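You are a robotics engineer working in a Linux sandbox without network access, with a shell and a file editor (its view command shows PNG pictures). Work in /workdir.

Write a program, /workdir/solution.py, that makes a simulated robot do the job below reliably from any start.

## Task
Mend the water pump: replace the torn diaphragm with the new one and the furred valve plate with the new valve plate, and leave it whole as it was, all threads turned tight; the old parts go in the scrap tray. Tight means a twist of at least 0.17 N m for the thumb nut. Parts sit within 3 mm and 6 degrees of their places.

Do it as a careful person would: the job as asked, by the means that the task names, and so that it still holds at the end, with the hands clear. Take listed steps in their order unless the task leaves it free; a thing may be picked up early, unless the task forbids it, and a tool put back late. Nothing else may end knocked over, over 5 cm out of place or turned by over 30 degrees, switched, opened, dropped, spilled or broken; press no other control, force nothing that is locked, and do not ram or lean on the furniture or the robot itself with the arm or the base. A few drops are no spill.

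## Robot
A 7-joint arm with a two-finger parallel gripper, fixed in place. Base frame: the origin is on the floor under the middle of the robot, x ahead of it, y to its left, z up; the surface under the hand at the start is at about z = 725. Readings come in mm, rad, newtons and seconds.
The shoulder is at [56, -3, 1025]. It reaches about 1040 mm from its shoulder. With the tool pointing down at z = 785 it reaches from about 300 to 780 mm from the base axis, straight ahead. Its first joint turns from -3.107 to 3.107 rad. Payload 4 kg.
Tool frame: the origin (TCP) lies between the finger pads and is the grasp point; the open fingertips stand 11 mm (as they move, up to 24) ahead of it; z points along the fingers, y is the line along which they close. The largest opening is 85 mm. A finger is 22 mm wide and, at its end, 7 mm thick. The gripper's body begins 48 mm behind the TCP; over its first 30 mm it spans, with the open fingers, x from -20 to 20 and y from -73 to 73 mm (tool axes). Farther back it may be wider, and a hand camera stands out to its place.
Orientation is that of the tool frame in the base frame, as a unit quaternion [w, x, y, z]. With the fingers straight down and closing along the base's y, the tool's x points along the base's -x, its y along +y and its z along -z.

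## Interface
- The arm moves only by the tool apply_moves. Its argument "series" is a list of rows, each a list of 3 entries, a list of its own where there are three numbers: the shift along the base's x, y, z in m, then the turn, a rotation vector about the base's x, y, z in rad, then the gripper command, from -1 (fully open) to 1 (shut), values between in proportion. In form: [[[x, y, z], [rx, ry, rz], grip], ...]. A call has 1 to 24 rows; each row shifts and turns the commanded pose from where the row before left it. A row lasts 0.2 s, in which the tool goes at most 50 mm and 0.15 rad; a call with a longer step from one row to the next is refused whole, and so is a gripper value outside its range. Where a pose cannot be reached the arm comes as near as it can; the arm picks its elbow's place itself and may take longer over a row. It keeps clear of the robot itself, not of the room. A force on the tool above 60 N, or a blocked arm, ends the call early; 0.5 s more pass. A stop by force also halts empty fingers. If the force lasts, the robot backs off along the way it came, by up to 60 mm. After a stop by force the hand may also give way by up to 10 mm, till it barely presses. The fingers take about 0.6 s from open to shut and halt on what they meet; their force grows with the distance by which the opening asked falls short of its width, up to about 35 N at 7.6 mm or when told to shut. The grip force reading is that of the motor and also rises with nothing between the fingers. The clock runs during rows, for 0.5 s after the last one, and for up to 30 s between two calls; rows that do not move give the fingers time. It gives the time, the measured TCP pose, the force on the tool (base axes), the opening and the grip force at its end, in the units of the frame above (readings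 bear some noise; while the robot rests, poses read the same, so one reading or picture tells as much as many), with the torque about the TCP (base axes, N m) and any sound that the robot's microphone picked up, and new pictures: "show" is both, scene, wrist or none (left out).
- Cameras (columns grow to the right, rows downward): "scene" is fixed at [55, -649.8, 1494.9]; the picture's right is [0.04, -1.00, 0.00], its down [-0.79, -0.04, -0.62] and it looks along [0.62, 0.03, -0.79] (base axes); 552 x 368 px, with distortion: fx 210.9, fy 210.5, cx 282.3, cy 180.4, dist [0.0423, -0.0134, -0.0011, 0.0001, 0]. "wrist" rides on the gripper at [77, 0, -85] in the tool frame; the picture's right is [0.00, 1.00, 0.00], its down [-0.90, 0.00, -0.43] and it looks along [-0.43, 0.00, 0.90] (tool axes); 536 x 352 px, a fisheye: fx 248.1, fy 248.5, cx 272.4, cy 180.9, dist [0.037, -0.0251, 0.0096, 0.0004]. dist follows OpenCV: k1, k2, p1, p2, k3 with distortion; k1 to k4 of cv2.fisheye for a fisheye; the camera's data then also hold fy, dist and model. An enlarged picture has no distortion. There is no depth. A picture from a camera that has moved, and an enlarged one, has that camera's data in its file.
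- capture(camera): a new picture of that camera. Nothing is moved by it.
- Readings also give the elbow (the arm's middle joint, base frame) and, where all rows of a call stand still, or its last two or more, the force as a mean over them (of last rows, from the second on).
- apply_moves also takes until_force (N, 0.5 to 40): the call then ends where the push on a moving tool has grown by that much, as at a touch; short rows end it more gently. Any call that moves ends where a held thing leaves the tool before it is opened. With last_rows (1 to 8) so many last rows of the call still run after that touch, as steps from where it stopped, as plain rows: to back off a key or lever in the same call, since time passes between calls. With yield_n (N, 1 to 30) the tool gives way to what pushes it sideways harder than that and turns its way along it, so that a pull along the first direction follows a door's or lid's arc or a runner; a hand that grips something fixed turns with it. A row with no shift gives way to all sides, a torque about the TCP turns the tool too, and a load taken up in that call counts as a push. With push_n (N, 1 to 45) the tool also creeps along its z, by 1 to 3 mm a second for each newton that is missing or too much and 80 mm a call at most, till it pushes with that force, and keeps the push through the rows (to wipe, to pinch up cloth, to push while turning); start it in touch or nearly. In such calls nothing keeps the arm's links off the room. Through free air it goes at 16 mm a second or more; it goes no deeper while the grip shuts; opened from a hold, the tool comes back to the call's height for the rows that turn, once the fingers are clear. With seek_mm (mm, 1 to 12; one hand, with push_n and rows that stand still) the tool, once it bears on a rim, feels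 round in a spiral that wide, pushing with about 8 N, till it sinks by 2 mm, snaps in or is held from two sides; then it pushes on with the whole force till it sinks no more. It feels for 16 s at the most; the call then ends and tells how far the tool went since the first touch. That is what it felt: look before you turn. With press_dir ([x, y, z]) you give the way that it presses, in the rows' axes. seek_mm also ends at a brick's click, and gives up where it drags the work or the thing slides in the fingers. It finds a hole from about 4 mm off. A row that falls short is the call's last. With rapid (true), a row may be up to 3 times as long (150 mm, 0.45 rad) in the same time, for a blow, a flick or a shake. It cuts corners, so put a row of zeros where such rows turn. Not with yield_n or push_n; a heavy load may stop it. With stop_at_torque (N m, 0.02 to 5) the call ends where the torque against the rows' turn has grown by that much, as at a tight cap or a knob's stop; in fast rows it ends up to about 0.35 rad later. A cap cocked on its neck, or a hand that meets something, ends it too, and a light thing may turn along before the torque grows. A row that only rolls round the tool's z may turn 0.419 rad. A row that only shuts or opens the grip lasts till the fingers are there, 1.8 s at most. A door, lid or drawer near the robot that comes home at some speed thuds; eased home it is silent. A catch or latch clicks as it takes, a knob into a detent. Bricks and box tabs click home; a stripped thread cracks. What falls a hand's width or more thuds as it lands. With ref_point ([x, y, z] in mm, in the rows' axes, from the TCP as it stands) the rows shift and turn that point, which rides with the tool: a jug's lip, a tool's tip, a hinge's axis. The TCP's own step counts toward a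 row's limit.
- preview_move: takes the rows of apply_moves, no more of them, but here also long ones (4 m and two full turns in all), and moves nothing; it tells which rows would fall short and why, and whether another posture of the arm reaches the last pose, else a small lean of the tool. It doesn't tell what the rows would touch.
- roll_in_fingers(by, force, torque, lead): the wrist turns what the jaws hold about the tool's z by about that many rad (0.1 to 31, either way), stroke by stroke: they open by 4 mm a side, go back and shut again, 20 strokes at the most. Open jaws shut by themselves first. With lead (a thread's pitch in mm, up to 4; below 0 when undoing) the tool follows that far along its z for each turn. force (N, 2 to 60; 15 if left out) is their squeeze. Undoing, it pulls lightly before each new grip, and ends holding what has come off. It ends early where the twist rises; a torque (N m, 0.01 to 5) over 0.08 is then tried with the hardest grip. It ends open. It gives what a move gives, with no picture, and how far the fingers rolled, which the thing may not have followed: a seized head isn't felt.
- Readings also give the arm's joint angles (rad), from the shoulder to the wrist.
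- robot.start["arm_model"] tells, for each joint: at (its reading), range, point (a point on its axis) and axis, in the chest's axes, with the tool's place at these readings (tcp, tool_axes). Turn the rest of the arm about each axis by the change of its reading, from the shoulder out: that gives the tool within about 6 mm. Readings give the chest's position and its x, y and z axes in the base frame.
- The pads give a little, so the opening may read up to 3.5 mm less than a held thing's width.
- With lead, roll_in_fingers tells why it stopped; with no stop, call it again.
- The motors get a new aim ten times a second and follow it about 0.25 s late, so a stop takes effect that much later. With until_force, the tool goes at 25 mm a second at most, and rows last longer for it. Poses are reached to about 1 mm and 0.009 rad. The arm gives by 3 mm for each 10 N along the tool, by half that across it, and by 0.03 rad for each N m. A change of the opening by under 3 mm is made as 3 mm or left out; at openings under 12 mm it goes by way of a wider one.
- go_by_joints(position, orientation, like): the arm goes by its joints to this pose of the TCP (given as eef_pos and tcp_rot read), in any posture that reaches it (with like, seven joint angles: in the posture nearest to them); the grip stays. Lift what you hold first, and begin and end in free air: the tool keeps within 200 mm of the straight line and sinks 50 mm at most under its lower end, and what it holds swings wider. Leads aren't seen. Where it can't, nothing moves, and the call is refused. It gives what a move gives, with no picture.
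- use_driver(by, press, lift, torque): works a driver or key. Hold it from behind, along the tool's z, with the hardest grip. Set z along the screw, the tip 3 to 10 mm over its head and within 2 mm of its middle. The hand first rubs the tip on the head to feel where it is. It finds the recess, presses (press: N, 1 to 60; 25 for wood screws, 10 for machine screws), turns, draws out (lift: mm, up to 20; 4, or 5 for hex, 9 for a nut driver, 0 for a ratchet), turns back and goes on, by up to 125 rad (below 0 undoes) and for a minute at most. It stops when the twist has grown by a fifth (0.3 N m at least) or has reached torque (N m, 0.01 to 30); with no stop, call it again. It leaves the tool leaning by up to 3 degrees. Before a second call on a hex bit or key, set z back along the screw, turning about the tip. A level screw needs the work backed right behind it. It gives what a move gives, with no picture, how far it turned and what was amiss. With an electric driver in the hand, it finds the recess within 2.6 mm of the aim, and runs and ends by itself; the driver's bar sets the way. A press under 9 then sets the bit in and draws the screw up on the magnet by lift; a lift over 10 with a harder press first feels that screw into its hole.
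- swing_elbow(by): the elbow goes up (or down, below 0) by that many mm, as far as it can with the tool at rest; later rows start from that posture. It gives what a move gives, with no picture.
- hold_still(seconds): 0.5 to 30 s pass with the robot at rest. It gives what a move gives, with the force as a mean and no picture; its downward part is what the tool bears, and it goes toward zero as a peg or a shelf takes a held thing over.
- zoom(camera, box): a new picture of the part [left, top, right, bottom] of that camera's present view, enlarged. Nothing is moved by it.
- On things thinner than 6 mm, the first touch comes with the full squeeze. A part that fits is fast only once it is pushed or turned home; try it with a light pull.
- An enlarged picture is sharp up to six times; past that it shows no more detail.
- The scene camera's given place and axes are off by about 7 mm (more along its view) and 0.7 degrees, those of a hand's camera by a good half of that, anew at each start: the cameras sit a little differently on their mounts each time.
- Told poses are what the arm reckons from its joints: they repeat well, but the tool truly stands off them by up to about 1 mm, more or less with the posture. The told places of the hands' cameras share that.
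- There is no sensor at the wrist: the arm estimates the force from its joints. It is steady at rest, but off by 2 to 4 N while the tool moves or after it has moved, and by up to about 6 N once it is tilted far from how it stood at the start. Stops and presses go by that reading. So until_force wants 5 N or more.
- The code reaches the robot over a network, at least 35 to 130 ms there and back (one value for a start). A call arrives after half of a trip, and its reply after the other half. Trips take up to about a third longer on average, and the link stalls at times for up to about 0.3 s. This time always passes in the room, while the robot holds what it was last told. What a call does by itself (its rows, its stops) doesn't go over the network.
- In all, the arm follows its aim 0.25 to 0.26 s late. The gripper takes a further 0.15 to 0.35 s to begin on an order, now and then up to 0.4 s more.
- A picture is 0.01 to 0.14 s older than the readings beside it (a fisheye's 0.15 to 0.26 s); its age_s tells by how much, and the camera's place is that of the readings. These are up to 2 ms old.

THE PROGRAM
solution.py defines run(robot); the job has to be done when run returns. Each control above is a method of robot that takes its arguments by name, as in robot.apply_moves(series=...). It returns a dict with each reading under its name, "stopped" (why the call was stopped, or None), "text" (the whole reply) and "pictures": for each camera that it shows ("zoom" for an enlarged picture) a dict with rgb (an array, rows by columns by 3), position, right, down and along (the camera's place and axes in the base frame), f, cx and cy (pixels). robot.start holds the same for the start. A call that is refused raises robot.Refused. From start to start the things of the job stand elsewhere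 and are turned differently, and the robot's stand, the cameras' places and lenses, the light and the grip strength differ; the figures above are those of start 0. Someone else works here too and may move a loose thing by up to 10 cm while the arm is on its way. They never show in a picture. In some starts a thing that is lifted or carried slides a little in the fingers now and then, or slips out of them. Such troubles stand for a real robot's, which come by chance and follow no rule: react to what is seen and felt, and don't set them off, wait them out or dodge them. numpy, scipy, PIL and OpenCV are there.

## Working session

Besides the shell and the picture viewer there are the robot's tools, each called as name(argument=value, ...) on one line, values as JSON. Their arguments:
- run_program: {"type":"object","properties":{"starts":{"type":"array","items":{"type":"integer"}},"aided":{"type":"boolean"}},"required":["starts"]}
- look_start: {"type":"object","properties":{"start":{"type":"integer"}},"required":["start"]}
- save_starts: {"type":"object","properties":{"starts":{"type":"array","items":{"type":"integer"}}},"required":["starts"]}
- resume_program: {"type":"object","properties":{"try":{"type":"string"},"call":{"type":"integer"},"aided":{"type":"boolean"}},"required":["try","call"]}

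Start 0 reads:
clock: 0.0
eef_pos: [306.3, -350.1, 1065.2]
tcp_rot: [0.0, 0.0, 1.0, 0.0]
ft_force: [0.1, -0.5, -0.2]
ft_torque: [0.07, 0.02, 0.0]
grip_width: 85.2
grasp_force: 0.0
joint angles: [-0.962, 0.286, 0.0, 1.457, 0.0, 1.398, -2.18]
elbow: [124.0, -100.0, 1428.8]
chest position: [-0.1, 0.1, 1024.7]
chest axes: [[1.0, 0.0, 0.0], [0.0, 1.0, 0.0], [0.0, 0.0, 1.0]]
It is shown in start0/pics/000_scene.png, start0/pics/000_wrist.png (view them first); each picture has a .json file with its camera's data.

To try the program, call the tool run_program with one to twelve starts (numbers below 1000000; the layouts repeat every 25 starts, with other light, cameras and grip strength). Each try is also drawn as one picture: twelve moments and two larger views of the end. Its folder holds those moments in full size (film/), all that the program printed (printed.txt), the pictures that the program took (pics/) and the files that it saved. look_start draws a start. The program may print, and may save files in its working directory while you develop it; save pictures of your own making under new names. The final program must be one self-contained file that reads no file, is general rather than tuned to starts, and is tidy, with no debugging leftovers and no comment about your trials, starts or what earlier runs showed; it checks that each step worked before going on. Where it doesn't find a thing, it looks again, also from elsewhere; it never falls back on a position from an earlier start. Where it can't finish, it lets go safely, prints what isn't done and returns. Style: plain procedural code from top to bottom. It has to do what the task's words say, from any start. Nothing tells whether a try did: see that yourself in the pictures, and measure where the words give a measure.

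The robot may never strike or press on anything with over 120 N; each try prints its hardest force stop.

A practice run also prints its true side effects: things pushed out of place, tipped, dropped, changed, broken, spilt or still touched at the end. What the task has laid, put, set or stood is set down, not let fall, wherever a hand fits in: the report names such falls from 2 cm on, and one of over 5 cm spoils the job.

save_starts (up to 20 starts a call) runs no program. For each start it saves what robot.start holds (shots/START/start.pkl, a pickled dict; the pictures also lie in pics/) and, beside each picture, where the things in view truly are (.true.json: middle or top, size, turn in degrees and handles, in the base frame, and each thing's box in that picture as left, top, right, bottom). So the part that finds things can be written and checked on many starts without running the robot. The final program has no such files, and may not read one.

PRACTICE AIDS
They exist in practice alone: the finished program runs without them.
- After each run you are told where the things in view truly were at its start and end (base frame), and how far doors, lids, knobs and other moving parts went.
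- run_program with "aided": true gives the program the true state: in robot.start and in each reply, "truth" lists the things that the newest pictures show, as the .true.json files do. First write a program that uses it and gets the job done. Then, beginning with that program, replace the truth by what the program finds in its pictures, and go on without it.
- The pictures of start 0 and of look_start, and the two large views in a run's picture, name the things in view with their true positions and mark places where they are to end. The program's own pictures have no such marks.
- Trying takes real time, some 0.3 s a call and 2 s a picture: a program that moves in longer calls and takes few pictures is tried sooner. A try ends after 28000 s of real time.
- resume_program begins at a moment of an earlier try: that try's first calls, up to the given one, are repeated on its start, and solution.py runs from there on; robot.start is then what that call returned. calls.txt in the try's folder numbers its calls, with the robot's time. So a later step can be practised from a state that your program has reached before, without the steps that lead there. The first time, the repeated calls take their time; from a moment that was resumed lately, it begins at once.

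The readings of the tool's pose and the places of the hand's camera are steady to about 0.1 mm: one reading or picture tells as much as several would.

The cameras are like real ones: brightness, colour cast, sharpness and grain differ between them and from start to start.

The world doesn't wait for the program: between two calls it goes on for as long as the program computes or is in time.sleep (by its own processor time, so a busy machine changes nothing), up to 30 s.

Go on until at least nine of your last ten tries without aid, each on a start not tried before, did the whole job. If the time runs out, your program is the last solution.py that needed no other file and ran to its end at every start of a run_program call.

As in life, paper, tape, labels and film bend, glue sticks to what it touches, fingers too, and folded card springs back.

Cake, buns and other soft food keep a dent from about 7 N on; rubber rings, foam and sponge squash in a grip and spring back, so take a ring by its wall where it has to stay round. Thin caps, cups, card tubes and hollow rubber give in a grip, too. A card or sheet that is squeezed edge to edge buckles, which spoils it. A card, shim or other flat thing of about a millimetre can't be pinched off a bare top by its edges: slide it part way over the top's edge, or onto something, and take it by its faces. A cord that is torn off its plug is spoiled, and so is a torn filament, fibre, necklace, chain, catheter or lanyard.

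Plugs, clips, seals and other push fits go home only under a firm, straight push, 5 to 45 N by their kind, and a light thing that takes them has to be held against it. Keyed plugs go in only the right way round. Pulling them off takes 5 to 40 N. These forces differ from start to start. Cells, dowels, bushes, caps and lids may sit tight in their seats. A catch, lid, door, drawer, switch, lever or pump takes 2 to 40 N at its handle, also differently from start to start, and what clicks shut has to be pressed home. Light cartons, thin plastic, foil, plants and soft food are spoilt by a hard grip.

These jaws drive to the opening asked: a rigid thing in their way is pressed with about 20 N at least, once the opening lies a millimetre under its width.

```bash
cd /workdir; ls -laR . | head -50; cat start0/pics/*.json; nproc; free -g
```

```text
.:
total 16
drwxr-xr-x  4 agent agent 4096 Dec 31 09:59 .
drwxr-xr-x 22 root  root  4096 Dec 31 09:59 ..
drwxr-xr-x  2 agent agent 4096 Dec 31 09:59 pics
drwxr-xr-x  3 agent agent 4096 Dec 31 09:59 start0

./pics:
total 8
drwxr-xr-x 2 agent agent 4096 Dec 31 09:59 .
drwxr-xr-x 4 agent agent 4096 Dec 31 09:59 ..

./start0:
total 12
drwxr-xr-x 3 agent agent 4096 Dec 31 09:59 .
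drwxr-xr-x 4 agent agent 4096 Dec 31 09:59 ..
drwxr-xr-x 2 agent agent 4096 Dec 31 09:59 pics

./start0/pics:
total 536
drwxr-xr-x 2 agent agent   4096 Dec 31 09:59 .
drwxr-xr-x 3 agent agent   4096 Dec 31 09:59 ..
-rw-r--r-- 1 agent agent    274 Jan  1  1970 000_scene.json
-rw-r--r-- 1 agent agent 257616 Jan  1  1970 000_scene.png
-rw-r--r-- 1 agent agent    271 Jan  1  1970 000_wrist.json
-rw-r--r-- 1 agent agent 274017 Jan  1  1970 000_wrist.png
{"position": [55.0, -649.8, 1494.9], "right": [0.0449, -0.999, 0.0], "down": [-0.7856, -0.0353, -0.6177], "along": [0.6171, 0.0277, -0.7864], "f": 210.9, "cx": 282.3, "cy": 180.4, "fy": 210.5, "dist": [0.0423, -0.0134, -0.0011, 0.0001, 0], "model": "radial", "age_s": 0.033}{"position": [229.4, -350.4, 1149.0], "right": [0.0022, 1.0, -0.0016], "down": [0.9029, -0.0012, 0.4297], "along": [0.4297, -0.0023, -0.9029], "f": 248.1, "cx": 272.4, "cy": 180.9, "fy": 248.5, "dist": [0.037, -0.0251, 0.0096, 0.0004], "model": "fisheye", "age_s": 0.224}2
               total        used        free      shared  buff/cache   available
Mem:               3           0           3           0           0           3
Swap:              0           0           0
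```

View /workdir/start0/pics/000_scene.png

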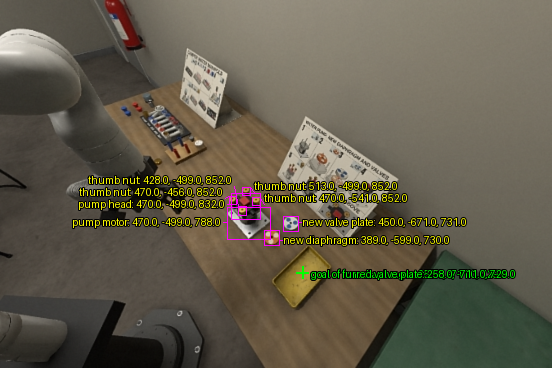

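View /workdir/start0/pics/000_wrist.png

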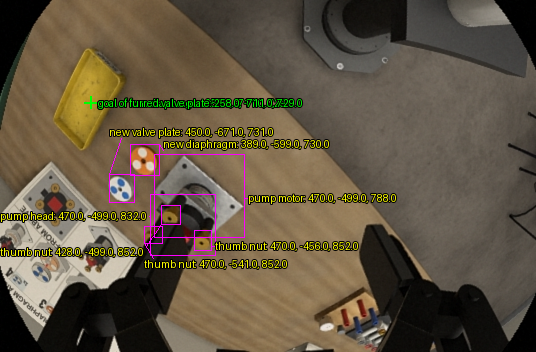

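save_starts(starts=[0,1,2,3,4,5,6,7,8,9,10,11])

```text
shots/0: start.pkl, pics/000_scene.true.json, pics/000_wrist.true.json
shots/1: start.pkl, pics/000_scene.true.json, pics/000_wrist.true.json
shots/2: start.pkl, pics/000_scene.true.json, pics/000_wrist.true.json
shots/3: start.pkl, pics/000_scene.true.json, pics/000_wrist.true.json
shots/4: start.pkl, pics/000_scene.true.json, pics/000_wrist.true.json
shots/5: start.pkl, pics/000_scene.true.json, pics/000_wrist.true.json
shots/6: start.pkl, pics/000_scene.true.json, pics/000_wrist.true.json
shots/7: start.pkl, pics/000_scene.true.json, pics/000_wrist.true.json
shots/8: start.pkl, pics/000_scene.true.json, pics/000_wrist.true.json
shots/9: start.pkl, pics/000_scene.true.json, pics/000_wrist.true.json
shots/10: start.pkl, pics/000_scene.true.json, pics/000_wrist.true.json
shots/11: start.pkl, pics/000_scene.true.json, pics/000_wrist.true.json
```

look_start(start=1)

```text
clock: 0.0
eef_pos: [137.1, -439.0, 1032.3]
tcp_rot: [0.0, 0.0, 1.0, 0.0]
ft_force: [0.0, 0.4, 0.5]
ft_torque: [-0.03, 0.0, 0.01]
grip_width: 85.3
grasp_force: 0.0
joint angles: [-1.398, 0.342, 0.002, 1.482, -0.002, 1.316, -1.74]
elbow: [79.0, -140.0, 1421.0]
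chest position: [0.1, -0.1, 1024.7]
chest axes: [[1.0, 0.0, 0.0], [0.0, 1.0, 0.0], [0.0, 0.0, 1.0]]
pictures: runs/002_start1/pics/000_scene.png, runs/002_start1/pics/000_wrist.png
```

```bash
cd /workdir; cat shots/0/pics/000_scene.true.json; echo; cat shots/0/pics/000_wrist.true.json; echo; python3 -c "
import pickle
d=pickle.load(open('shots/0/start.pkl','rb'))
for k,v in d.items():
    if k!='pictures': print(k,v)
for k,v in d['pictures'].items():
    print(k,{a:(b if a!='rgb' else b.shape) for a,b in v.items()})
"; python3 -c "
import cv2,scipy,numpy,sys;print(cv2.__version__,scipy.__version__,numpy.__version__,sys.version)"; pip list 2>/dev/null
```

```text
{"time_s": 0.0, "things": [{"name": "new diaphragm", "centre": [389.0, -599.0, 730.0], "size": [58.0, 58.0, 10.0], "yaw": -156.0, "tilt": 0, "foot_top_z": [725.0, 735.0], "box": [264, 230, 279, 245]}, {"name": "new valve plate", "centre": [450.0, -671.0, 731.0], "size": [58.0, 58.0, 12.0], "yaw": -175.0, "tilt": 0, "foot_top_z": [725.0, 737.0], "box": [283, 216, 298, 231]}, {"name": "pump head", "centre": [470.0, -499.0, 832.0], "size": [103.0, 78.0, 50.0], "yaw": -135.0, "tilt": 0, "foot_top_z": [807.0, 857.0], "box": [231, 193, 260, 219]}, {"name": "thumb nut", "centre": [470.0, -456.0, 852.0], "size": [25.0, 25.0, 25.0], "yaw": -135.0, "tilt": 0, "foot_top_z": [840.0, 865.0], "box": [229, 196, 236, 204]}, {"name": "thumb nut", "centre": [513.0, -499.0, 852.0], "size": [25.0, 25.0, 25.0], "yaw": -135.0, "tilt": 0, "foot_top_z": [840.0, 865.0], "box": [242, 187, 250, 195]}, {"name": "thumb nut", "centre": [428.0, -499.0, 852.0], "size": [25.0, 25.0, 25.0], "yaw": -135.0, "tilt": 0, "foot_top_z": [840.0, 865.0], "box": [238, 206, 246, 215]}, {"name": "thumb nut", "centre": [470.0, -541.0, 852.0], "size": [25.0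, 25.0, 25.0], "yaw": -135.0, "tilt": 0, "foot_top_z": [840.0, 865.0], "box": [252, 197, 260, 205]}, {"name": "scrap", "top": [258.0, -711.0, 729.0], "size": [99.0, 174.0], "yaw": -135.0}, {"name": "pump motor", "centre": [470.0, -499.0, 788.0], "size": [150.0, 110.0, 126.0], "yaw": -135.0, "tilt": 0, "foot_top_z": [725.0, 851.0], "box": [227, 207, 270, 239]}]}
{"time_s": 0.0, "things": [{"name": "new diaphragm", "centre": [389.0, -599.0, 730.0], "size": [58.0, 58.0, 10.0], "yaw": -156.0, "tilt": 0, "foot_top_z": [725.0, 735.0], "box": [130, 144, 159, 175]}, {"name": "new valve plate", "centre": [450.0, -671.0, 731.0], "size": [58.0, 58.0, 12.0], "yaw": -175.0, "tilt": 0, "foot_top_z": [725.0, 737.0], "box": [109, 174, 134, 202]}, {"name": "pump head", "centre": [470.0, -499.0, 832.0], "size": [103.0, 78.0, 50.0], "yaw": -135.0, "tilt": 0, "foot_top_z": [807.0, 857.0], "box": [150, 194, 215, 255]}, {"name": "thumb nut", "centre": [470.0, -456.0, 852.0], "size": [25.0, 25.0, 25.0], "yaw": -135.0, "tilt": 0, "foot_top_z": [840.0, 865.0], "box": [194, 230, 211, 250]}, {"name": "thumb nut", "centre": [513.0, -499.0, 852.0], "size": [25.0, 25.0, 25.0], "yaw": -135.0, "tilt": 0, "foot_top_z": [840.0, 865.0]}, {"name": "thumb nut", "centre": [428.0, -499.0, 852.0], "size": [25.0, 25.0, 25.0], "yaw": -135.0, "tilt": 0, "foot_top_z": [840.0, 865.0], "box": [161, 205, 180, 224]}, {"name": "thumb nut", "centre": [470.0, -541.0, 852.0], "size": [25.0, 25.0, 25.0], "yaw": -135.0, "tilt": 0, "foot_top_z": [840.0, 865.0], "box": [144, 226, 162, 243]}, {"name": "scrap", "top": [258.0, -711.0, 729.0], "size": [99.0, 174.0], "yaw": -135.0}, {"name": "pump motor", "centre": [470.0, -499.0, 788.0], "size": [150.0, 110.0, 126.0], "yaw": -135.0, "tilt": 0, "foot_top_z": [725.0, 851.0], "box":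 [154, 154, 244, 237]}]}
stopped None
text clock: 0.0
eef_pos: [306.3, -350.1, 1065.2]
tcp_rot: [0.0, 0.0, 1.0, 0.0]
ft_force: [0.1, -0.5, -0.2]
ft_torque: [0.07, 0.02, 0.0]
grip_width: 85.2
grasp_force: 0.0
joint angles: [-0.962, 0.286, 0.0, 1.457, 0.0, 1.398, -2.18]
elbow: [124.0, -100.0, 1428.8]
chest position: [-0.1, 0.1, 1024.7]
chest axes: [[1.0, 0.0, 0.0], [0.0, 1.0, 0.0], [0.0, 0.0, 1.0]]
clock 0.0
eef_pos [306.3, -350.1, 1065.2]
tcp_rot [0.0, 0.0, 1.0, 0.0]
ft_force [0.1, -0.5, -0.2]
ft_torque [0.07, 0.02, 0.0]
grip_width 85.2
grasp_force 0.0
joint angles [-0.962, 0.286, 0.0, 1.457, 0.0, 1.398, -2.18]
elbow [124.0, -100.0, 1428.8]
chest position [-0.1, 0.1, 1024.7]
chest axes [[1.0, 0.0, 0.0], [0.0, 1.0, 0.0], [0.0, 0.0, 1.0]]
arm_model {'at': [-0.96098, 0.28571, 0.00017, 1.4577, -0.00035, 1.39836, -2.18044], 'range': [[-3.05433, 3.05433], [-2.19911, 2.19911], [-3.05433, 3.05433], [0.03491, 2.53073], [-3.05433, 3.05433], [-2.04204, 2.04204], [-3.05433, 3.05433]], 'point': [[60.0, 0.0, -128.4], [55.6, -3.1, 0.0], [84.3, -55.3, 201.9], [123.5, -100.3, 403.7], [246.3, -265.0, 367.9], [306.2, -350.5, 349.7], [306.4, -350.3, 182.2]], 'axis': [[0.0, 0.0, 1.0], [0.8198, 0.5727, 0.0], [-0.1614, 0.2311, -0.9595], [0.8199, 0.5725, 0.0], [-0.564, 0.8077, 0.1718], [0.8199, 0.5725, 0.0003], [-0.0001, -0.0004, 1.0]], 'slides': [False, False, False, False, False, False, False], 'tcp': [306.4, -350.2, 40.2], 'tool_axes': [[-1.0, 0.0002, -0.0001], [0.0002, 1.0, 0.0004], [0.0001, 0.0004, -1.0]]}
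scene {'position': array([  55. , -649.8, 1494.9]), 'right': array([ 0.0449, -0.999 ,  0.    ]), 'down': array([-0.7856, -0.0353, -0.6177]), 'along': array([ 0.6171,  0.0277, -0.7864]), 'f': 210.9, 'cx': 282.3, 'cy': 180.4, 'fy': 210.5, 'dist': array([ 0.0423, -0.0134, -0.0011,  0.0001,  0.    ]), 'model': 'radial', 'age_s': 0.033, 'rgb': (368, 552, 3)}
wrist {'position': array([ 229.4, -350.4, 1149. ]), 'right': array([ 0.0022,  1.    , -0.0016]), 'down': array([ 0.9029, -0.0012,  0.4297]), 'along': array([ 0.4297, -0.0023, -0.9029]), 'f': 248.1, 'cx': 272.4, 'cy': 180.9, 'fy': 248.5, 'dist': array([ 0.037 , -0.0251,  0.0096,  0.0004]), 'model': 'fisheye', 'age_s': 0.224, 'rgb': (352, 536, 3)}
4.12.0 1.16.1 2.3.5 3.13.15 (main, Aug  5 2026, 12:25:43) [GCC 15.3.0]
```

View /workdir/runs/002_start1/pics/000_scene.png

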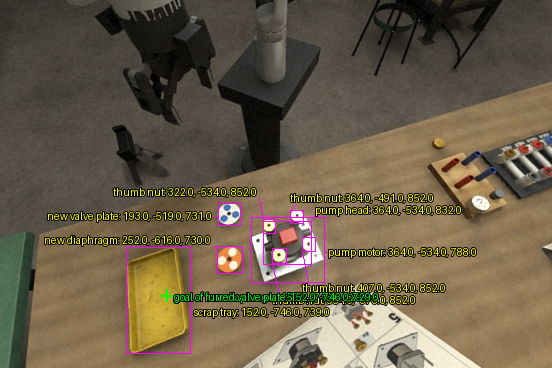

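View /workdir/runs/002_start1/pics/000_wrist.png

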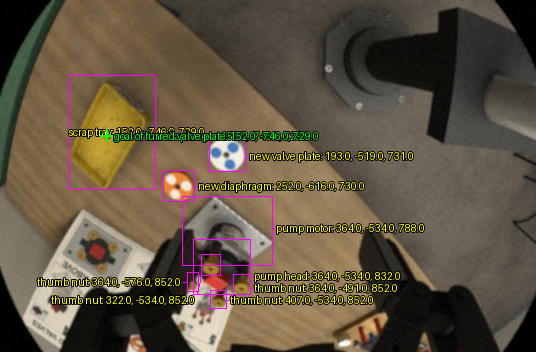

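```bash
cd /workdir; python3 -c "
import json,pickle,numpy as np
for s in range(12):
    d=pickle.load(open(f'shots/{s}/start.pkl','rb'))
    print(s,d['eef_pos'],d['tcp_rot'],d['joint angles'],d['chest position'],d['pictures']['scene']['position'],d['pictures']['scene']['f'],d['pictures']['scene']['rgb'].shape,d['pictures']['scene'].get('model'),d['pictures']['wrist']['f'],d['pictures']['wrist']['rgb'].shape,d['pictures']['wrist'].get('model'),d['pictures']['wrist']['position']-d['eef_pos'],d['pictures']['wrist']['along'])
    seen={}
    for c in ['scene','wrist']:
        for t in json.load(open(f'shots/{s}/pics/000_{c}.true.json'))['things']:
            if t['name']=='thumb nut': continue
            seen[t['name']]=t
    for t in seen.values(): print('   ',t['name'],t.get('centre',t.get('top')),t['size'],t['yaw'],t.get('foot_top_z'))
"
python3 -c "
from PIL import Image
import glob
for c in ['scene','wrist']:
    W=Image.new('RGB',(560*3,380*4))
    for s in range(12):
        im=Image.open(f'/workdir/shots/{s}/pics/000_{c}.png'); im.thumbnail((560,380))
        W.paste(im,((s%3)*560,(s//3)*380))
    W.save(f'/workdir/pics/all_{c}.png')
"
```

```text
0 [306.3, -350.1, 1065.2] [0.0, 0.0, 1.0, 0.0] [-0.962, 0.286, 0.0, 1.457, 0.0, 1.398, -2.18] [-0.1, 0.1, 1024.7] [  55.  -649.8 1494.9] 210.9 (368, 552, 3) radial 248.1 (352, 536, 3) fisheye [-76.9  -0.3  83.8] [ 0.4297 -0.0023 -0.9029]
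    new diaphragm [389.0, -599.0, 730.0] [58.0, 58.0, 10.0] -156.0 [725.0, 735.0]
    new valve plate [450.0, -671.0, 731.0] [58.0, 58.0, 12.0] -175.0 [725.0, 737.0]
    pump head [470.0, -499.0, 832.0] [103.0, 78.0, 50.0] -135.0 [807.0, 857.0]
    scrap [258.0, -711.0, 729.0] [99.0, 174.0] -135.0 None
    pump motor [470.0, -499.0, 788.0] [150.0, 110.0, 126.0] -135.0 [725.0, 851.0]
1 [137.1, -439.0, 1032.3] [0.0, 0.0, 1.0, 0.0] [-1.398, 0.342, 0.002, 1.482, -0.002, 1.316, -1.74] [0.1, -0.1, 1024.7] [ 398.4 -646.6 1334.1] 234.3 (368, 552, 3) radial 248.1 (352, 536, 3) fisheye [-77.1   0.   84.4] [ 4.307e-01 -1.000e-04 -9.026e-01]
    new diaphragm [252.0, -616.0, 730.0] [58.0, 58.0, 10.0] -115.0 [725.0, 735.0]
    new valve plate [193.0, -519.0, 731.0] [58.0, 58.0, 12.0] -74.0 [725.0, 737.0]
    pump head [364.0, -534.0, 832.0] [103.0, 78.0, 50.0] -135.0 [807.0, 857.0]
    scrap [152.0, -746.0, 729.0] [99.0, 174.0] -135.0 None
    pump motor [364.0, -534.0, 788.0] [150.0, 110.0, 126.0] -135.0 [725.0, 851.0]
    scrap tray [152.0, -746.0, 739.0] [105.0, 180.0, 28.0] -135.0 [725.0, 753.0]
2 [-19.4, -432.2, 1023.6] [-0.001, 0.0, 1.0, -0.001] [-1.74, 0.332, 0.021, 1.527, -0.007, 1.281, -1.381] [0.0, 0.0, 1024.8] [ 395.9 -501.7 1334.4] 255.4 (368, 552, 3) radial 248.1 (352, 536, 3) fisheye [-76.6   0.7  83.7] [ 4.300e-01  3.000e-04 -9.028e-01]
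    new diaphragm [216.0, -585.0, 730.0] [58.0, 58.0, 10.0] 72.0 [725.0, 735.0]
    new valve plate [177.0, -472.0, 731.0] [58.0, 58.0, 12.0] -108.0 [725.0, 737.0]
    pump head [329.0, -499.0, 832.0] [103.0, 78.0, 50.0] -135.0 [807.0, 857.0]
    scrap [117.0, -711.0, 729.0] [99.0, 174.0] -135.0 None
    scrap tray [117.0, -711.0, 739.0] [105.0, 180.0, 28.0] -135.0 [725.0, 753.0]
    pump motor [329.0, -499.0, 788.0] [150.0, 110.0, 126.0] -135.0 [725.0, 851.0]
3 [452.3, -80.6, 1060.1] [-0.001, 0.0, 1.0, 0.0] [0.12, 0.227, 0.419, 1.569, -0.094, 1.367, -2.834] [-0.0, -0.0, 1024.9] [ 221.7 -498.5 1493.4] 202.2 (368, 552, 3) radial 248.1 (352, 536, 3) fisheye [-77.   -0.2  84. ] [ 4.292e-01 -3.000e-04 -9.032e-01]
    new diaphragm [188.0, -549.0, 730.0] [58.0, 58.0, 10.0] 49.0 [725.0, 735.0]
    new valve plate [560.0, -361.0, 731.0] [58.0, 58.0, 12.0] 155.0 [725.0, 737.0]
    pump head [435.0, -463.0, 832.0] [103.0, 78.0, 50.0] -135.0 [807.0, 857.0]
    scrap [330.0, -673.0, 729.0] [99.0, 174.0] 97.0 None
    red pipe [783.0, -115.0, 763.0] [16.0, 16.0, 65.0] -135.0 [731.0, 796.0]
    brass inlet cap [721.0, 21.0, 732.0] [33.0, 33.0, 15.0] -135.0 [725.0, 740.0]
4 [500.5, -210.9, 1057.9] [-0.001, -0.001, 1.0, 0.0] [-0.094, 0.464, 0.59, 1.276, -0.251, 1.477, -2.482] [0.1, 0.1, 1024.7] [  53.2 -500.8 1493.8] 243.5 (368, 552, 3) radial 248.1 (352, 536, 3) fisheye [-76.9  -0.2  84.2] [ 4.271e-01 -1.000e-04 -9.043e-01]
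    new diaphragm [158.0, -595.0, 730.0] [58.0, 58.0, 10.0] -156.0 [725.0, 735.0]
    new valve plate [249.0, -692.0, 731.0] [58.0, 58.0, 12.0] 113.0 [725.0, 737.0]
    pump head [258.0, -499.0, 832.0] [103.0, 78.0, 50.0] -135.0 [807.0, 857.0]
    scrap [46.0, -711.0, 729.0] [99.0, 174.0] -135.0 None
    red pipe [606.0, -151.0, 763.0] [16.0, 16.0, 65.0] -135.0 [731.0, 796.0]
    pressure gauge [650.0, -194.0, 753.0] [42.0, 42.0, 35.0] -135.0 [736.0, 771.0]
    blue pipe [653.0, -104.0, 763.0] [16.0, 16.0, 65.0] -135.0 [731.0, 796.0]
    parts board [629.0, -127.0, 735.0] [110.0, 170.0, 20.0] -135.0 [725.0, 745.0]
    end stop [692.0, -144.0, 750.0] [23.0, 23.0, 38.0] -135.0 [731.0, 769.0]
    brass inlet cap [544.0, -14.0, 732.0] [33.0, 33.0, 15.0] -135.0 [725.0, 740.0]
5 [-11.3, -376.1, 1087.2] [0.0, 0.0, 1.0, 0.0] [-1.747, 0.169, 0.019, 1.538, -0.003, 1.435, -1.375] [0.1, 0.1, 1024.7] [ 222.  -497.8 1493.6] 190.9 (368, 552, 3) radial 248.1 (352, 536, 3) fisheye [-76.8  -0.2  84.1] [ 4.298e-01 -5.000e-04 -9.029e-01]
    new diaphragm [274.0, -629.0, 730.0] [58.0, 58.0, 10.0] 30.0 [725.0, 735.0]
    new valve plate [429.0, -728.0, 731.0] [58.0, 58.0, 12.0] -124.0 [725.0, 737.0]
    pump head [400.0, -569.0, 832.0] [103.0, 78.0, 50.0] -135.0 [807.0, 857.0]
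    scrap [187.0, -781.0, 729.0] [99.0, 174.0] -135.0 None
6 [8.1, -376.9, 1109.9] [0.0, -0.001, 1.0, 0.0] [-1.702, 0.159, 0.014, 1.478, -0.003, 1.503, -1.426] [0.1, -0.2, 1024.7] [ 395.6 -502.4 1494.8] 223.5 (368, 552, 3) radial 248.1 (352, 536, 3) fisheye [-76.7   0.1  83.6] [ 0.4307  0.001  -0.9025]
    new diaphragm [154.0, -634.0, 730.0] [58.0, 58.0, 10.0] 168.0 [725.0, 735.0]
    new valve plate [183.0, -477.0, 731.0] [58.0, 58.0, 12.0] 86.0 [725.0, 737.0]
    pump head [293.0, -534.0, 832.0] [103.0, 78.0, 50.0] -135.0 [807.0, 857.0]
    scrap [81.0, -746.0, 729.0] [99.0, 174.0] -135.0 None
7 [76.9, -436.3, 1096.9] [0.0, 0.0, 1.0, 0.0] [-1.241, 0.304, 0.422, 1.351, -0.122, 1.513, -1.489] [0.1, -0.3, 1024.8] [ 396.5 -500.1 1493.9] 224.7 (368, 552, 3) radial 248.1 (352, 536, 3) fisheye [-76.9   0.   84.4] [ 4.302e-01  1.000e-04 -9.027e-01]
    new diaphragm [286.0, -329.0, 730.0] [58.0, 58.0, 10.0] 104.0 [725.0, 735.0]
    new valve plate [249.0, -522.0, 731.0] [58.0, 58.0, 12.0] -60.0 [725.0, 737.0]
    pump head [400.0, -428.0, 832.0] [103.0, 78.0, 50.0] -135.0 [807.0, 857.0]
    scrap [187.0, -640.0, 729.0] [99.0, 174.0] -135.0 None
    scrap tray [187.0, -640.0, 739.0] [105.0, 180.0, 28.0] -135.0 [725.0, 753.0]
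8 [388.5, -308.4, 1114.4] [0.0, -0.001, 1.0, -0.001] [-0.565, 0.33, 0.29, 1.246, -0.093, 1.576, -2.299] [0.1, 0.0, 1025.0] [  55.2 -648.  1335.3] 190.9 (368, 552, 3) radial 248.1 (352, 536, 3) fisheye [-77.1  -0.2  83.9] [ 4.289e-01  1.000e-04 -9.034e-01]
    new diaphragm [349.0, -243.0, 730.0] [58.0, 58.0, 10.0] 56.0 [725.0, 735.0]
    new valve plate [197.0, -677.0, 731.0] [58.0, 58.0, 12.0] 168.0 [725.0, 737.0]
    pump head [329.0, -428.0, 832.0] [103.0, 78.0, 50.0] -135.0 [807.0, 857.0]
    scrap [110.0, -509.0, 729.0] [99.0, 174.0] 48.0 None
    pump motor [329.0, -428.0, 788.0] [150.0, 110.0, 126.0] -135.0 [725.0, 851.0]
9 [354.2, -292.9, 1028.3] [0.0, -0.001, 1.0, 0.0] [-0.777, 0.276, 0.012, 1.592, -0.003, 1.274, -2.351] [-0.1, 0.1, 1024.7] [ 218.  -647.8 1493.6] 285.0 (368, 552, 3) radial 248.1 (352, 536, 3) fisheye [-76.8  -0.1  83.7] [ 4.306e-01  4.000e-04 -9.026e-01]
    new diaphragm [243.0, -601.0, 730.0] [58.0, 58.0, 10.0] -38.0 [725.0, 735.0]
    new valve plate [102.0, -476.0, 731.0] [58.0, 58.0, 12.0] 120.0 [725.0, 737.0]
    pump head [293.0, -463.0, 832.0] [103.0, 78.0, 50.0] -135.0 [807.0, 857.0]
    scrap [81.0, -675.0, 729.0] [99.0, 174.0] -135.0 None
    pump motor [293.0, -463.0, 788.0] [150.0, 110.0, 126.0] -135.0 [725.0, 851.0]
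    red pipe [641.0, -115.0, 763.0] [16.0, 16.0, 65.0] -135.0 [731.0, 796.0]
    pressure gauge [685.0, -159.0, 753.0] [42.0, 42.0, 35.0] -135.0 [736.0, 771.0]
10 [102.5, -436.2, 1021.2] [0.0, 0.0, 1.0, 0.0] [-1.45, 0.332, 0.035, 1.536, -0.012, 1.274, -1.653] [0.1, -0.1, 1024.7] [ 219.8 -649.7 1333.1] 217.9 (368, 552, 3) radial 248.1 (352, 536, 3) fisheye [-76.9   0.2  84.1] [ 4.300e-01 -3.000e-04 -9.028e-01]
    new diaphragm [169.0, -412.0, 730.0] [58.0, 58.0, 10.0] -65.0 [725.0, 735.0]
    new valve plate [435.0, -492.0, 731.0] [58.0, 58.0, 12.0] 122.0 [725.0, 737.0]
    pump head [364.0, -392.0, 832.0] [103.0, 78.0, 50.0] -135.0 [807.0, 857.0]
    scrap [152.0, -605.0, 729.0] [99.0, 174.0] -135.0 None
    scrap tray [152.0, -605.0, 739.0] [105.0, 180.0, 28.0] -135.0 [725.0, 753.0]
    pump motor [364.0, -392.0, 788.0] [150.0, 110.0, 126.0] -135.0 [725.0, 851.0]
11 [-12.5, -375.7, 1099.5] [0.0, 0.0, 1.0, -0.001] [-1.763, 0.166, 0.002, 1.503, 0.0, 1.471, -1.375] [0.0, -0.2, 1024.8] [ 396.2 -500.7 1494.1] 266.2 (368, 552, 3) radial 248.1 (352, 536, 3) fisheye [-76.7  -0.1  84.1] [ 4.313e-01  3.000e-04 -9.022e-01]
    new diaphragm [155.0, -452.0, 730.0] [58.0, 58.0, 10.0] -78.0 [725.0, 735.0]
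    new valve plate [334.0, -686.0, 731.0] [58.0, 58.0, 12.0] 81.0 [725.0, 737.0]
    pump head [329.0, -499.0, 832.0] [103.0, 78.0, 50.0] -135.0 [807.0, 857.0]
    scrap [117.0, -711.0, 729.0] [99.0, 174.0] -135.0 None
```

View /workdir/pics/all_scene.png

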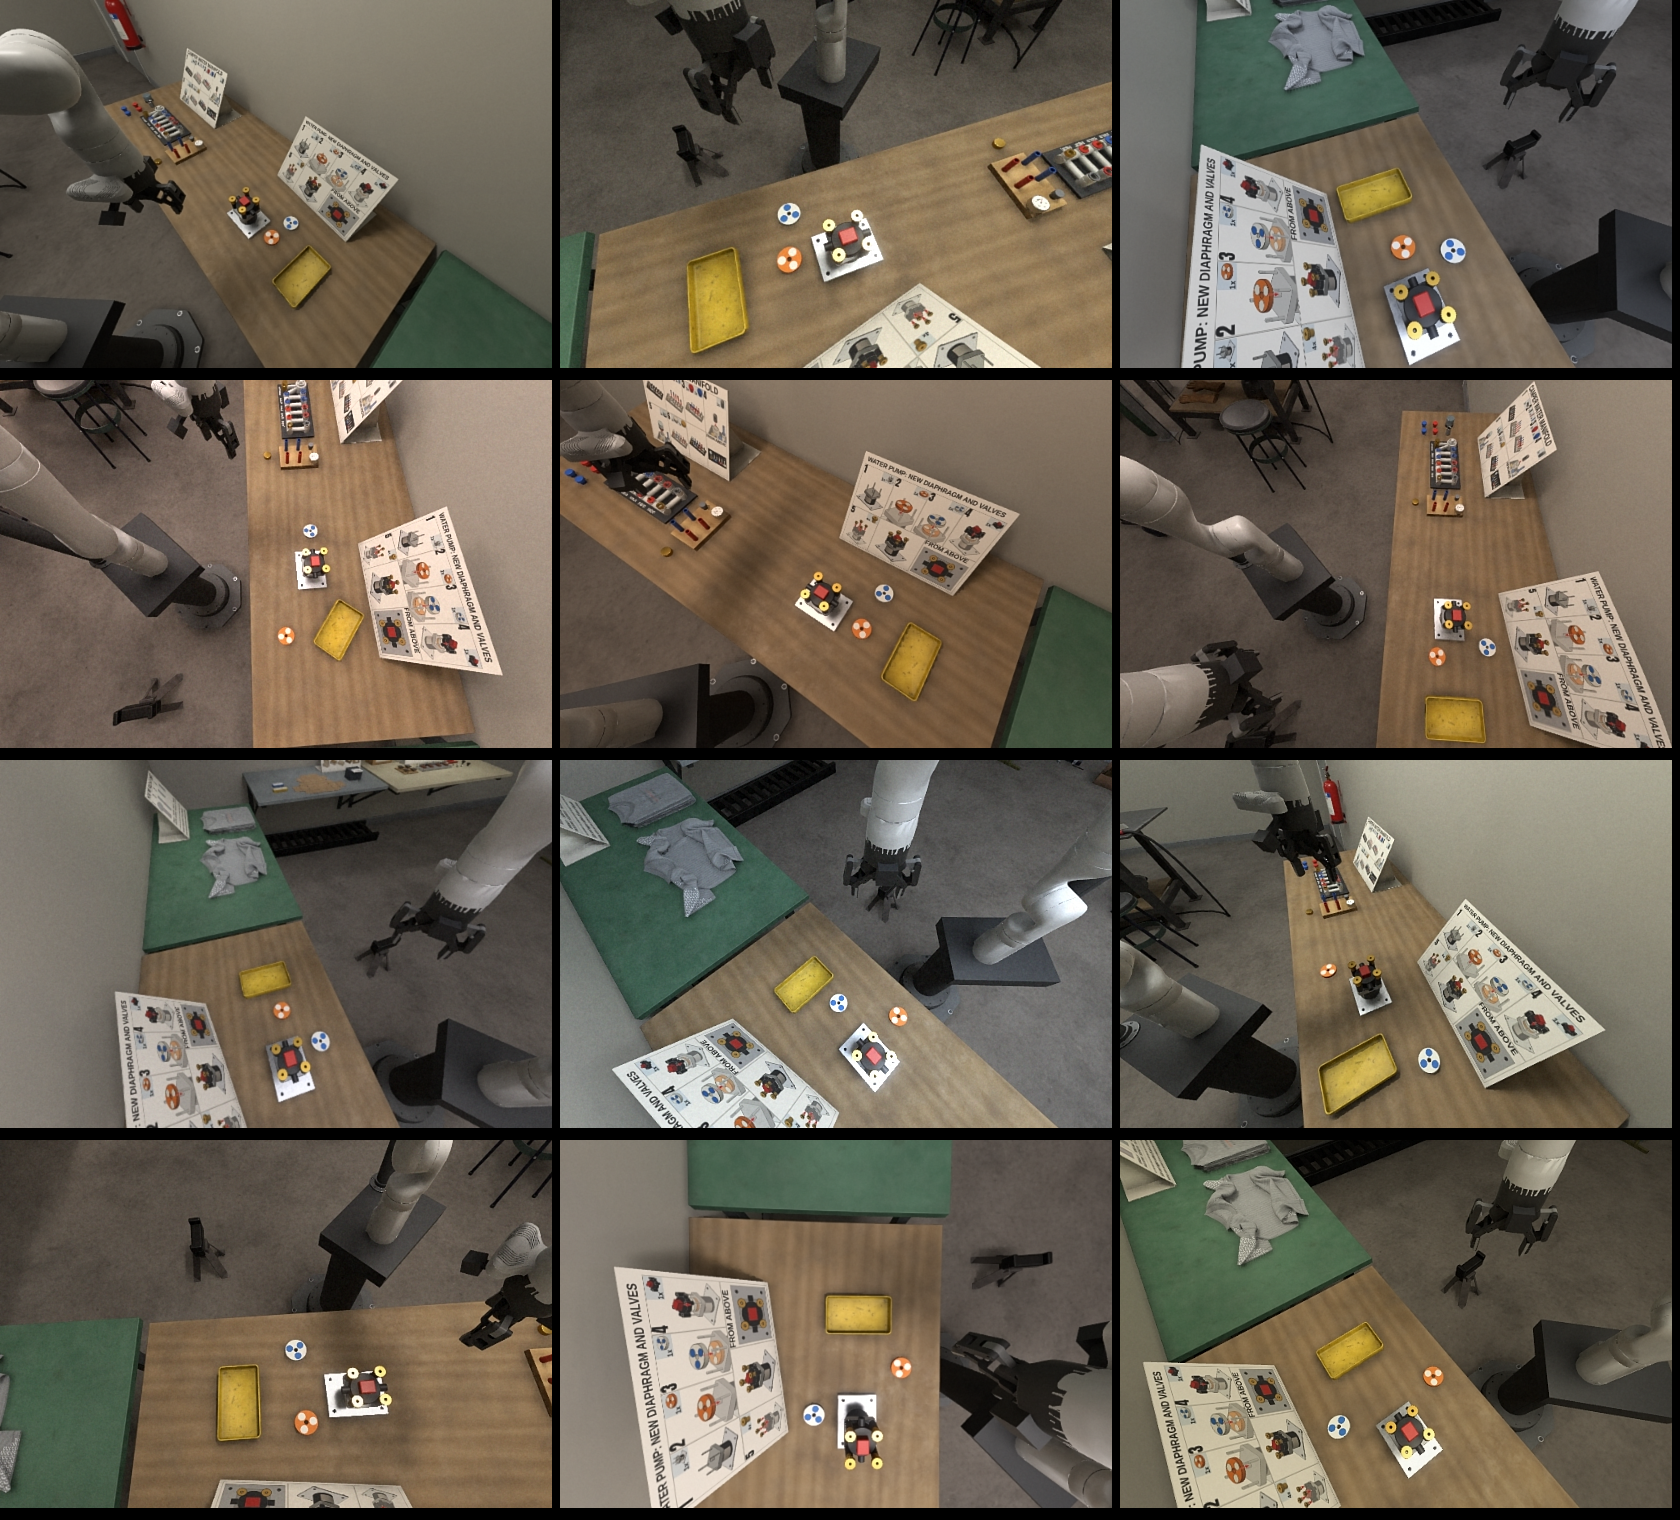

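View /workdir/pics/all_wrist.png

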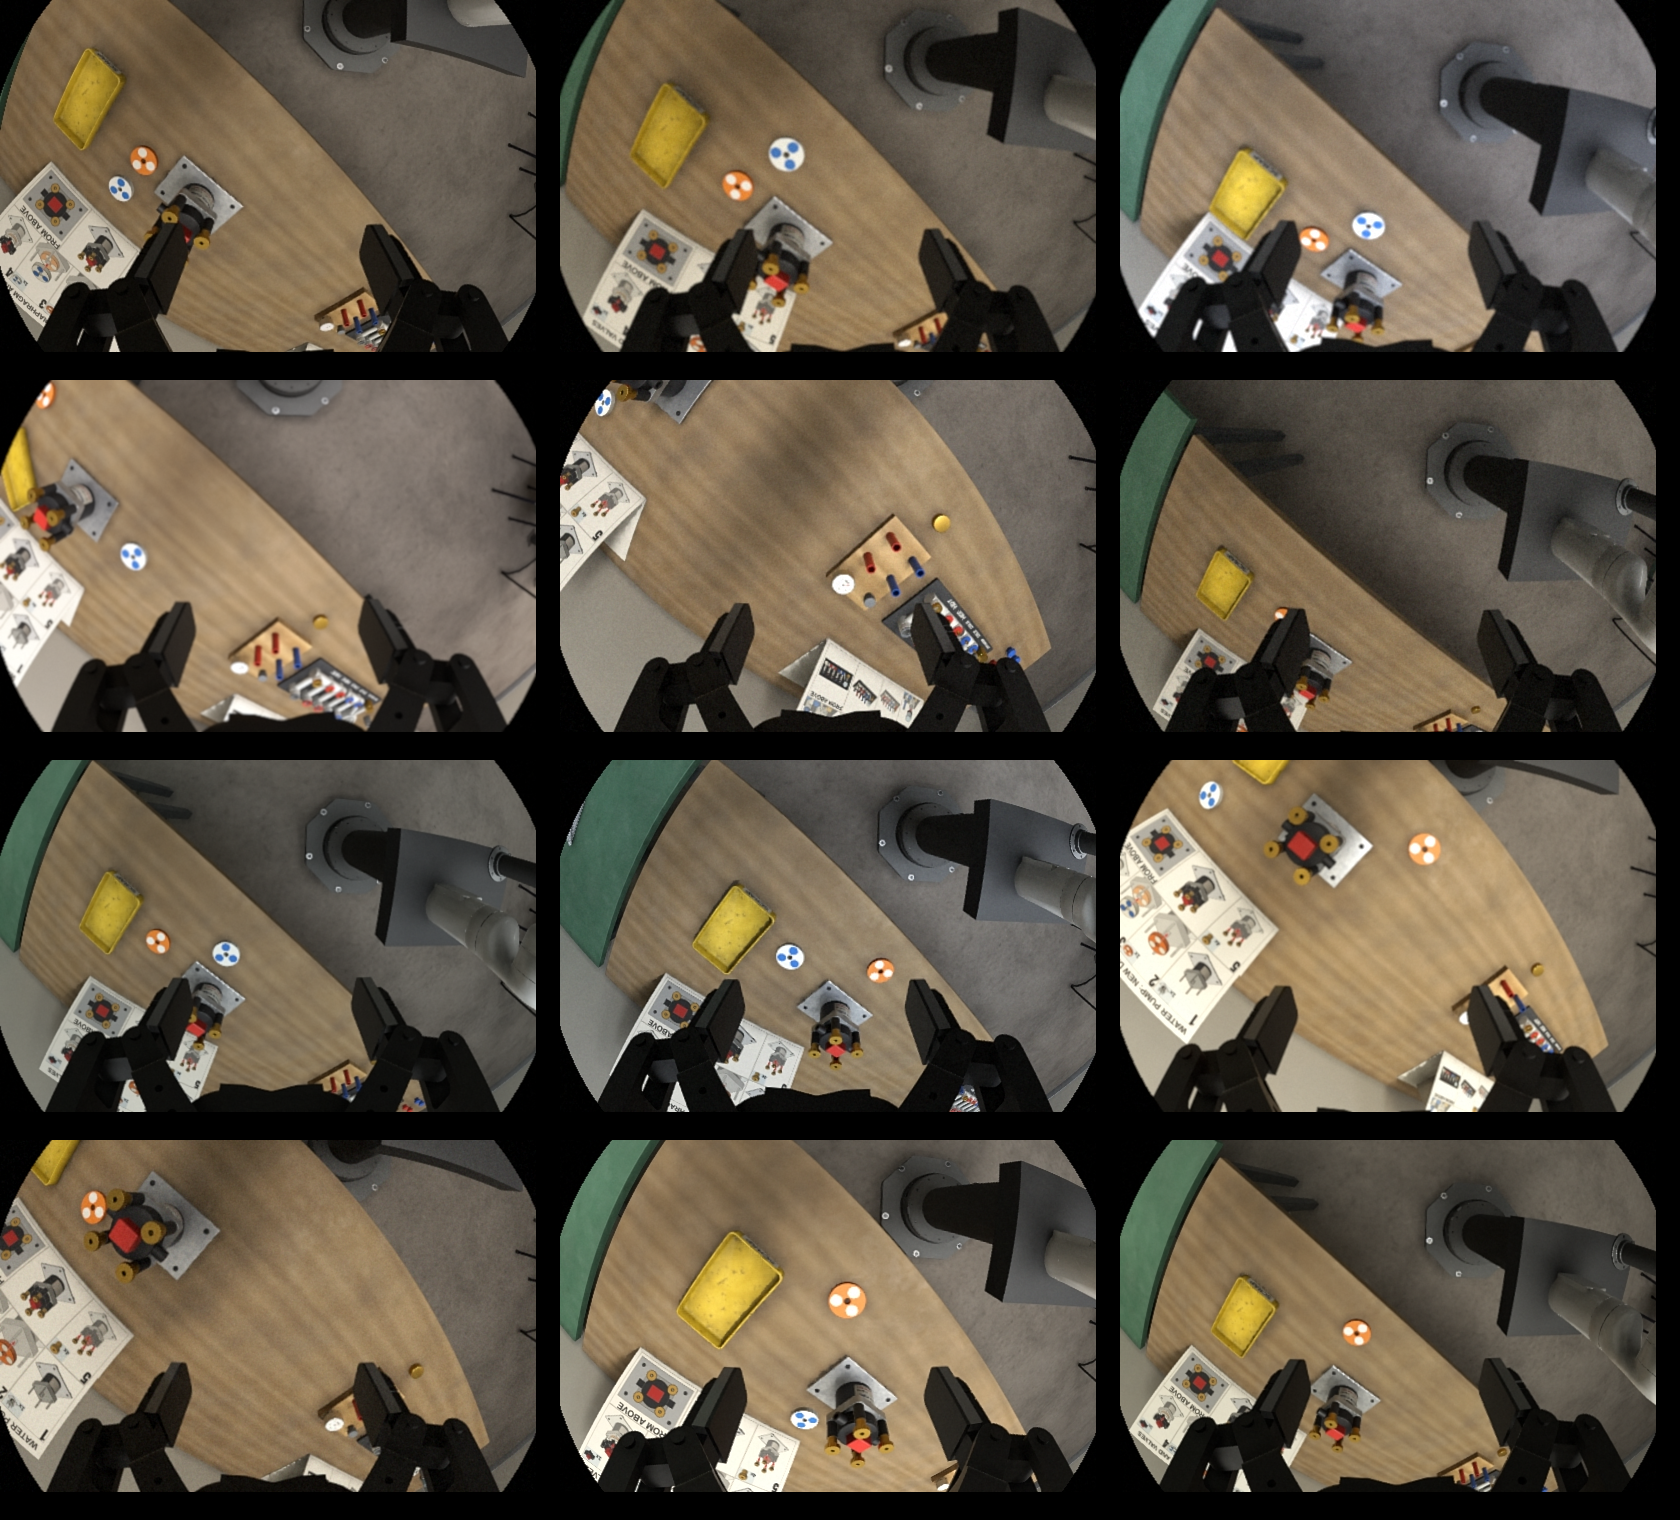

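```bash
mkdir -p /workdir/dev; cd /workdir; cat > dev/base.py <<'EOF'
import numpy as np, cv2, pickle
from scipy.spatial.transform import Rotation as Rot
from PIL import Image
S = {}
def quat_R(q): return Rot.from_quat([q[1], q[2], q[3], q[0]]).as_matrix()
def R_quat(R):
    q = Rot.from_matrix(R).as_quat(); return [float(q[3]), float(q[0]), float(q[1]), float(q[2])]
def down(yaw):
    return Rot.from_euler('z', yaw).as_matrix() @ np.diag([-1., 1., -1.])
def init(robot):
    S['r'] = robot; S['last'] = robot.start
    S['p'] = np.array(robot.start['eef_pos'], float); S['R'] = quat_R(robot.start['tcp_rot']); S['g'] = -1.0
def gcmd(w): return float(np.clip(1 - 2 * w / 85.0, -1, 1))
def brief(r):
    return f"t={r['clock']} p={r['eef_pos']} q={r['tcp_rot']} F={r['ft_force']} T={r['ft_torque']} w={r['grip_width']} gf={r['grasp_force']} j7={r['joint angles'][6]} stop={r['stopped']}"
def move(p=None, R=None, g=None, step=40, rstep=0.14, hold=0, **kw):
    p = S['p'] if p is None else np.array(p, float); R = S['R'] if R is None else R
    if g is not None: S['g'] = g
    d = p - S['p']; rv = Rot.from_matrix(R @ S['R'].T).as_rotvec()
    n = max(1, int(np.ceil(np.linalg.norm(d) / step)), int(np.ceil(np.linalg.norm(rv) / rstep)))
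    rows = [[(d / n / 1000).tolist(), (rv / n).tolist(), S['g']]] * n + [[[0, 0, 0], [0, 0, 0], S['g']]] * hold
    for i in range(0, len(rows), 24):
        r = S['r'].apply_moves(series=rows[i:i + 24], **kw)
        if r['stopped']: break
    S['last'] = r
    if r['stopped'] or 'push_n' in kw or 'yield_n' in kw:
        S['p'] = np.array(r['eef_pos'], float); S['R'] = quat_R(r['tcp_rot'])
    else:
        S['p'] = p; S['R'] = R
    return r
def sync(r):
    S['last'] = r; S['p'] = np.array(r['eef_pos'], float); S['R'] = quat_R(r['tcp_rot']); return r
def project(cam, P):
    P = np.atleast_2d(np.array(P, float)) - cam['position']
    X = np.stack([P @ cam['right'], P @ cam['down'], P @ cam['along']], -1)
    m = cam.get('model'); fy = cam.get('fy', cam['f'])
    if m == 'fisheye':
        r = np.hypot(X[..., 0], X[..., 1]) + 1e-9; th = np.arctan2(r, X[..., 2]); k = cam['dist']
        td = th * (1 + k[0] * th**2 + k[1] * th**4 + k[2] * th**6 + k[3] * th**8)
        x = X[..., 0] / r * td; y = X[..., 1] / r * td
    else:
        x = X[..., 0] / X[..., 2]; y = X[..., 1] / X[..., 2]
        if m == 'radial':
            k = cam['dist']; r2 = x * x + y * y; s = 1 + k[0] * r2 + k[1] * r2**2 + k[4] * r2**3
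            x, y = x * s + 2 * k[2] * x * y + k[3] * (r2 + 2 * x * x), y * s + k[2] * (r2 + 2 * y * y) + 2 * k[3] * x * y
    return np.stack([cam['cx'] + cam['f'] * x, cam['cy'] + fy * y], -1)
def wristcam():
    c = dict(S['w0']); R = quat_R(S['last']['tcp_rot']); p = np.array(S['last']['eef_pos'])
    c['position'] = p + R @ np.array([77., 0, -85]); c['right'] = R @ np.array([0, 1., 0]); c['down'] = R @ np.array([-.9029, 0, -.4297]); c['along'] = R @ np.array([-.4297, 0, .9029])
    return c
S['w0'] = dict(f=248.1, fy=248.5, cx=272.4, cy=180.9, dist=[0.037, -0.0251, 0.0096, 0.0004], model='fisheye')
def save(name, pic):
    Image.fromarray(pic['rgb']).save(name + '.png'); d = dict(pic); d['eef'] = S['last']['eef_pos']; d['q'] = S['last']['tcp_rot']; pickle.dump(d, open(name + '.pkl', 'wb'))
def zoom_at(camname, P, half_mm, name):
    cam = wristcam() if camname == 'wrist' else S['scene']
    u = project(cam, P)[0]; h = half_mm * cam['f'] / np.linalg.norm(np.array(P) - cam['position'])
    W, H = (536, 352) if camname == 'wrist' else (552, 368)
    box = [int(max(0, u[0] - h)), int(max(0, u[1] - h)), int(min(W, u[0] + h)), int(min(H, u[1] + h))]
    r = S['r'].zoom(camera=camname, box=box); save(name, r['pictures']['zoom']); return r
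def cap(camname, name):
    r = S['r'].capture(camera=camname); save(name, r['pictures'][camname]); return r
def truth(r, name): return [t for t in (r['truth']['things'] if isinstance(r['truth'], dict) else r['truth']) if t['name'] == name]
EOF
cat > dev/e1.py <<'EOF'
def run(robot):
    init(robot); S['scene'] = robot.start['pictures']['scene']
    print(robot.start.get('truth'))
    print([a for a in dir(robot) if not a.startswith('_')])
    r = robot.zoom(camera='scene', box=[270, 110, 405, 245]); save('poster_s', r['pictures']['zoom']); print(r['text']); print({k: (v if k != 'rgb' else v.shape) for k, v in r['pictures']['zoom'].items()})
    P = np.array([470, -499, 830.])
    zoom_at('scene', P - [0, 0, 40], 110, 'pump_s')
    u = np.array([1, -1, 0]) / 2**.5
    yaw = np.radians(-45)
    r = move(P + [0, 0, 200] - 60 * u, down(yaw)); print(r['text'])
    tilt = Rot.from_rotvec(np.array([-1, -1, 0]) / 2**.5 * np.radians(40)).as_matrix()
    r = move(P + [0, 0, 190] + 40 * u, tilt @ down(yaw)); print(brief(r))
    cap('wrist', 'poster_w')
    for i, b in enumerate([[100, 20, 280, 150], [260, 20, 440, 150], [100, 120, 280, 250], [260, 120, 440, 250]]):
        r = robot.zoom(camera='wrist', box=b); save(f'poster_w{i}', r['pictures']['zoom'])
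    print({k: (v if k != 'rgb' else v.shape) for k, v in r['pictures']['zoom'].items()})
    r = move(P + [0, 0, 190] - 120 * u); print(brief(r))
    r = move(P + [0, 0, -10] - 120 * u); print(brief(r))
    cap('wrist', 'side_w'); zoom_at('wrist', P - [0, 0, 20], 80, 'side_z')
    r = move(P + [0, 0, 100] - 120 * u); print(brief(r))
    r = move(P + [0, 0, 90] + 30 * u, down(yaw)); print(brief(r))
    cap('wrist', 'top_w'); zoom_at('wrist', P + [0, 0, 20], 65, 'top_z')
    for nm, Q in [('dia', [389, -599, 730.]), ('val', [450, -671, 731.])]:
        Q = np.array(Q)
        r = move([Q[0], Q[1], 930]); print(brief(r))
        r = move([Q[0], Q[1], 890]); print(brief(r))
        zoom_at('wrist', Q, 45, nm + '_z')
EOF
cat dev/base.py dev/e1.py > solution.py
```

```text
(no output)
```

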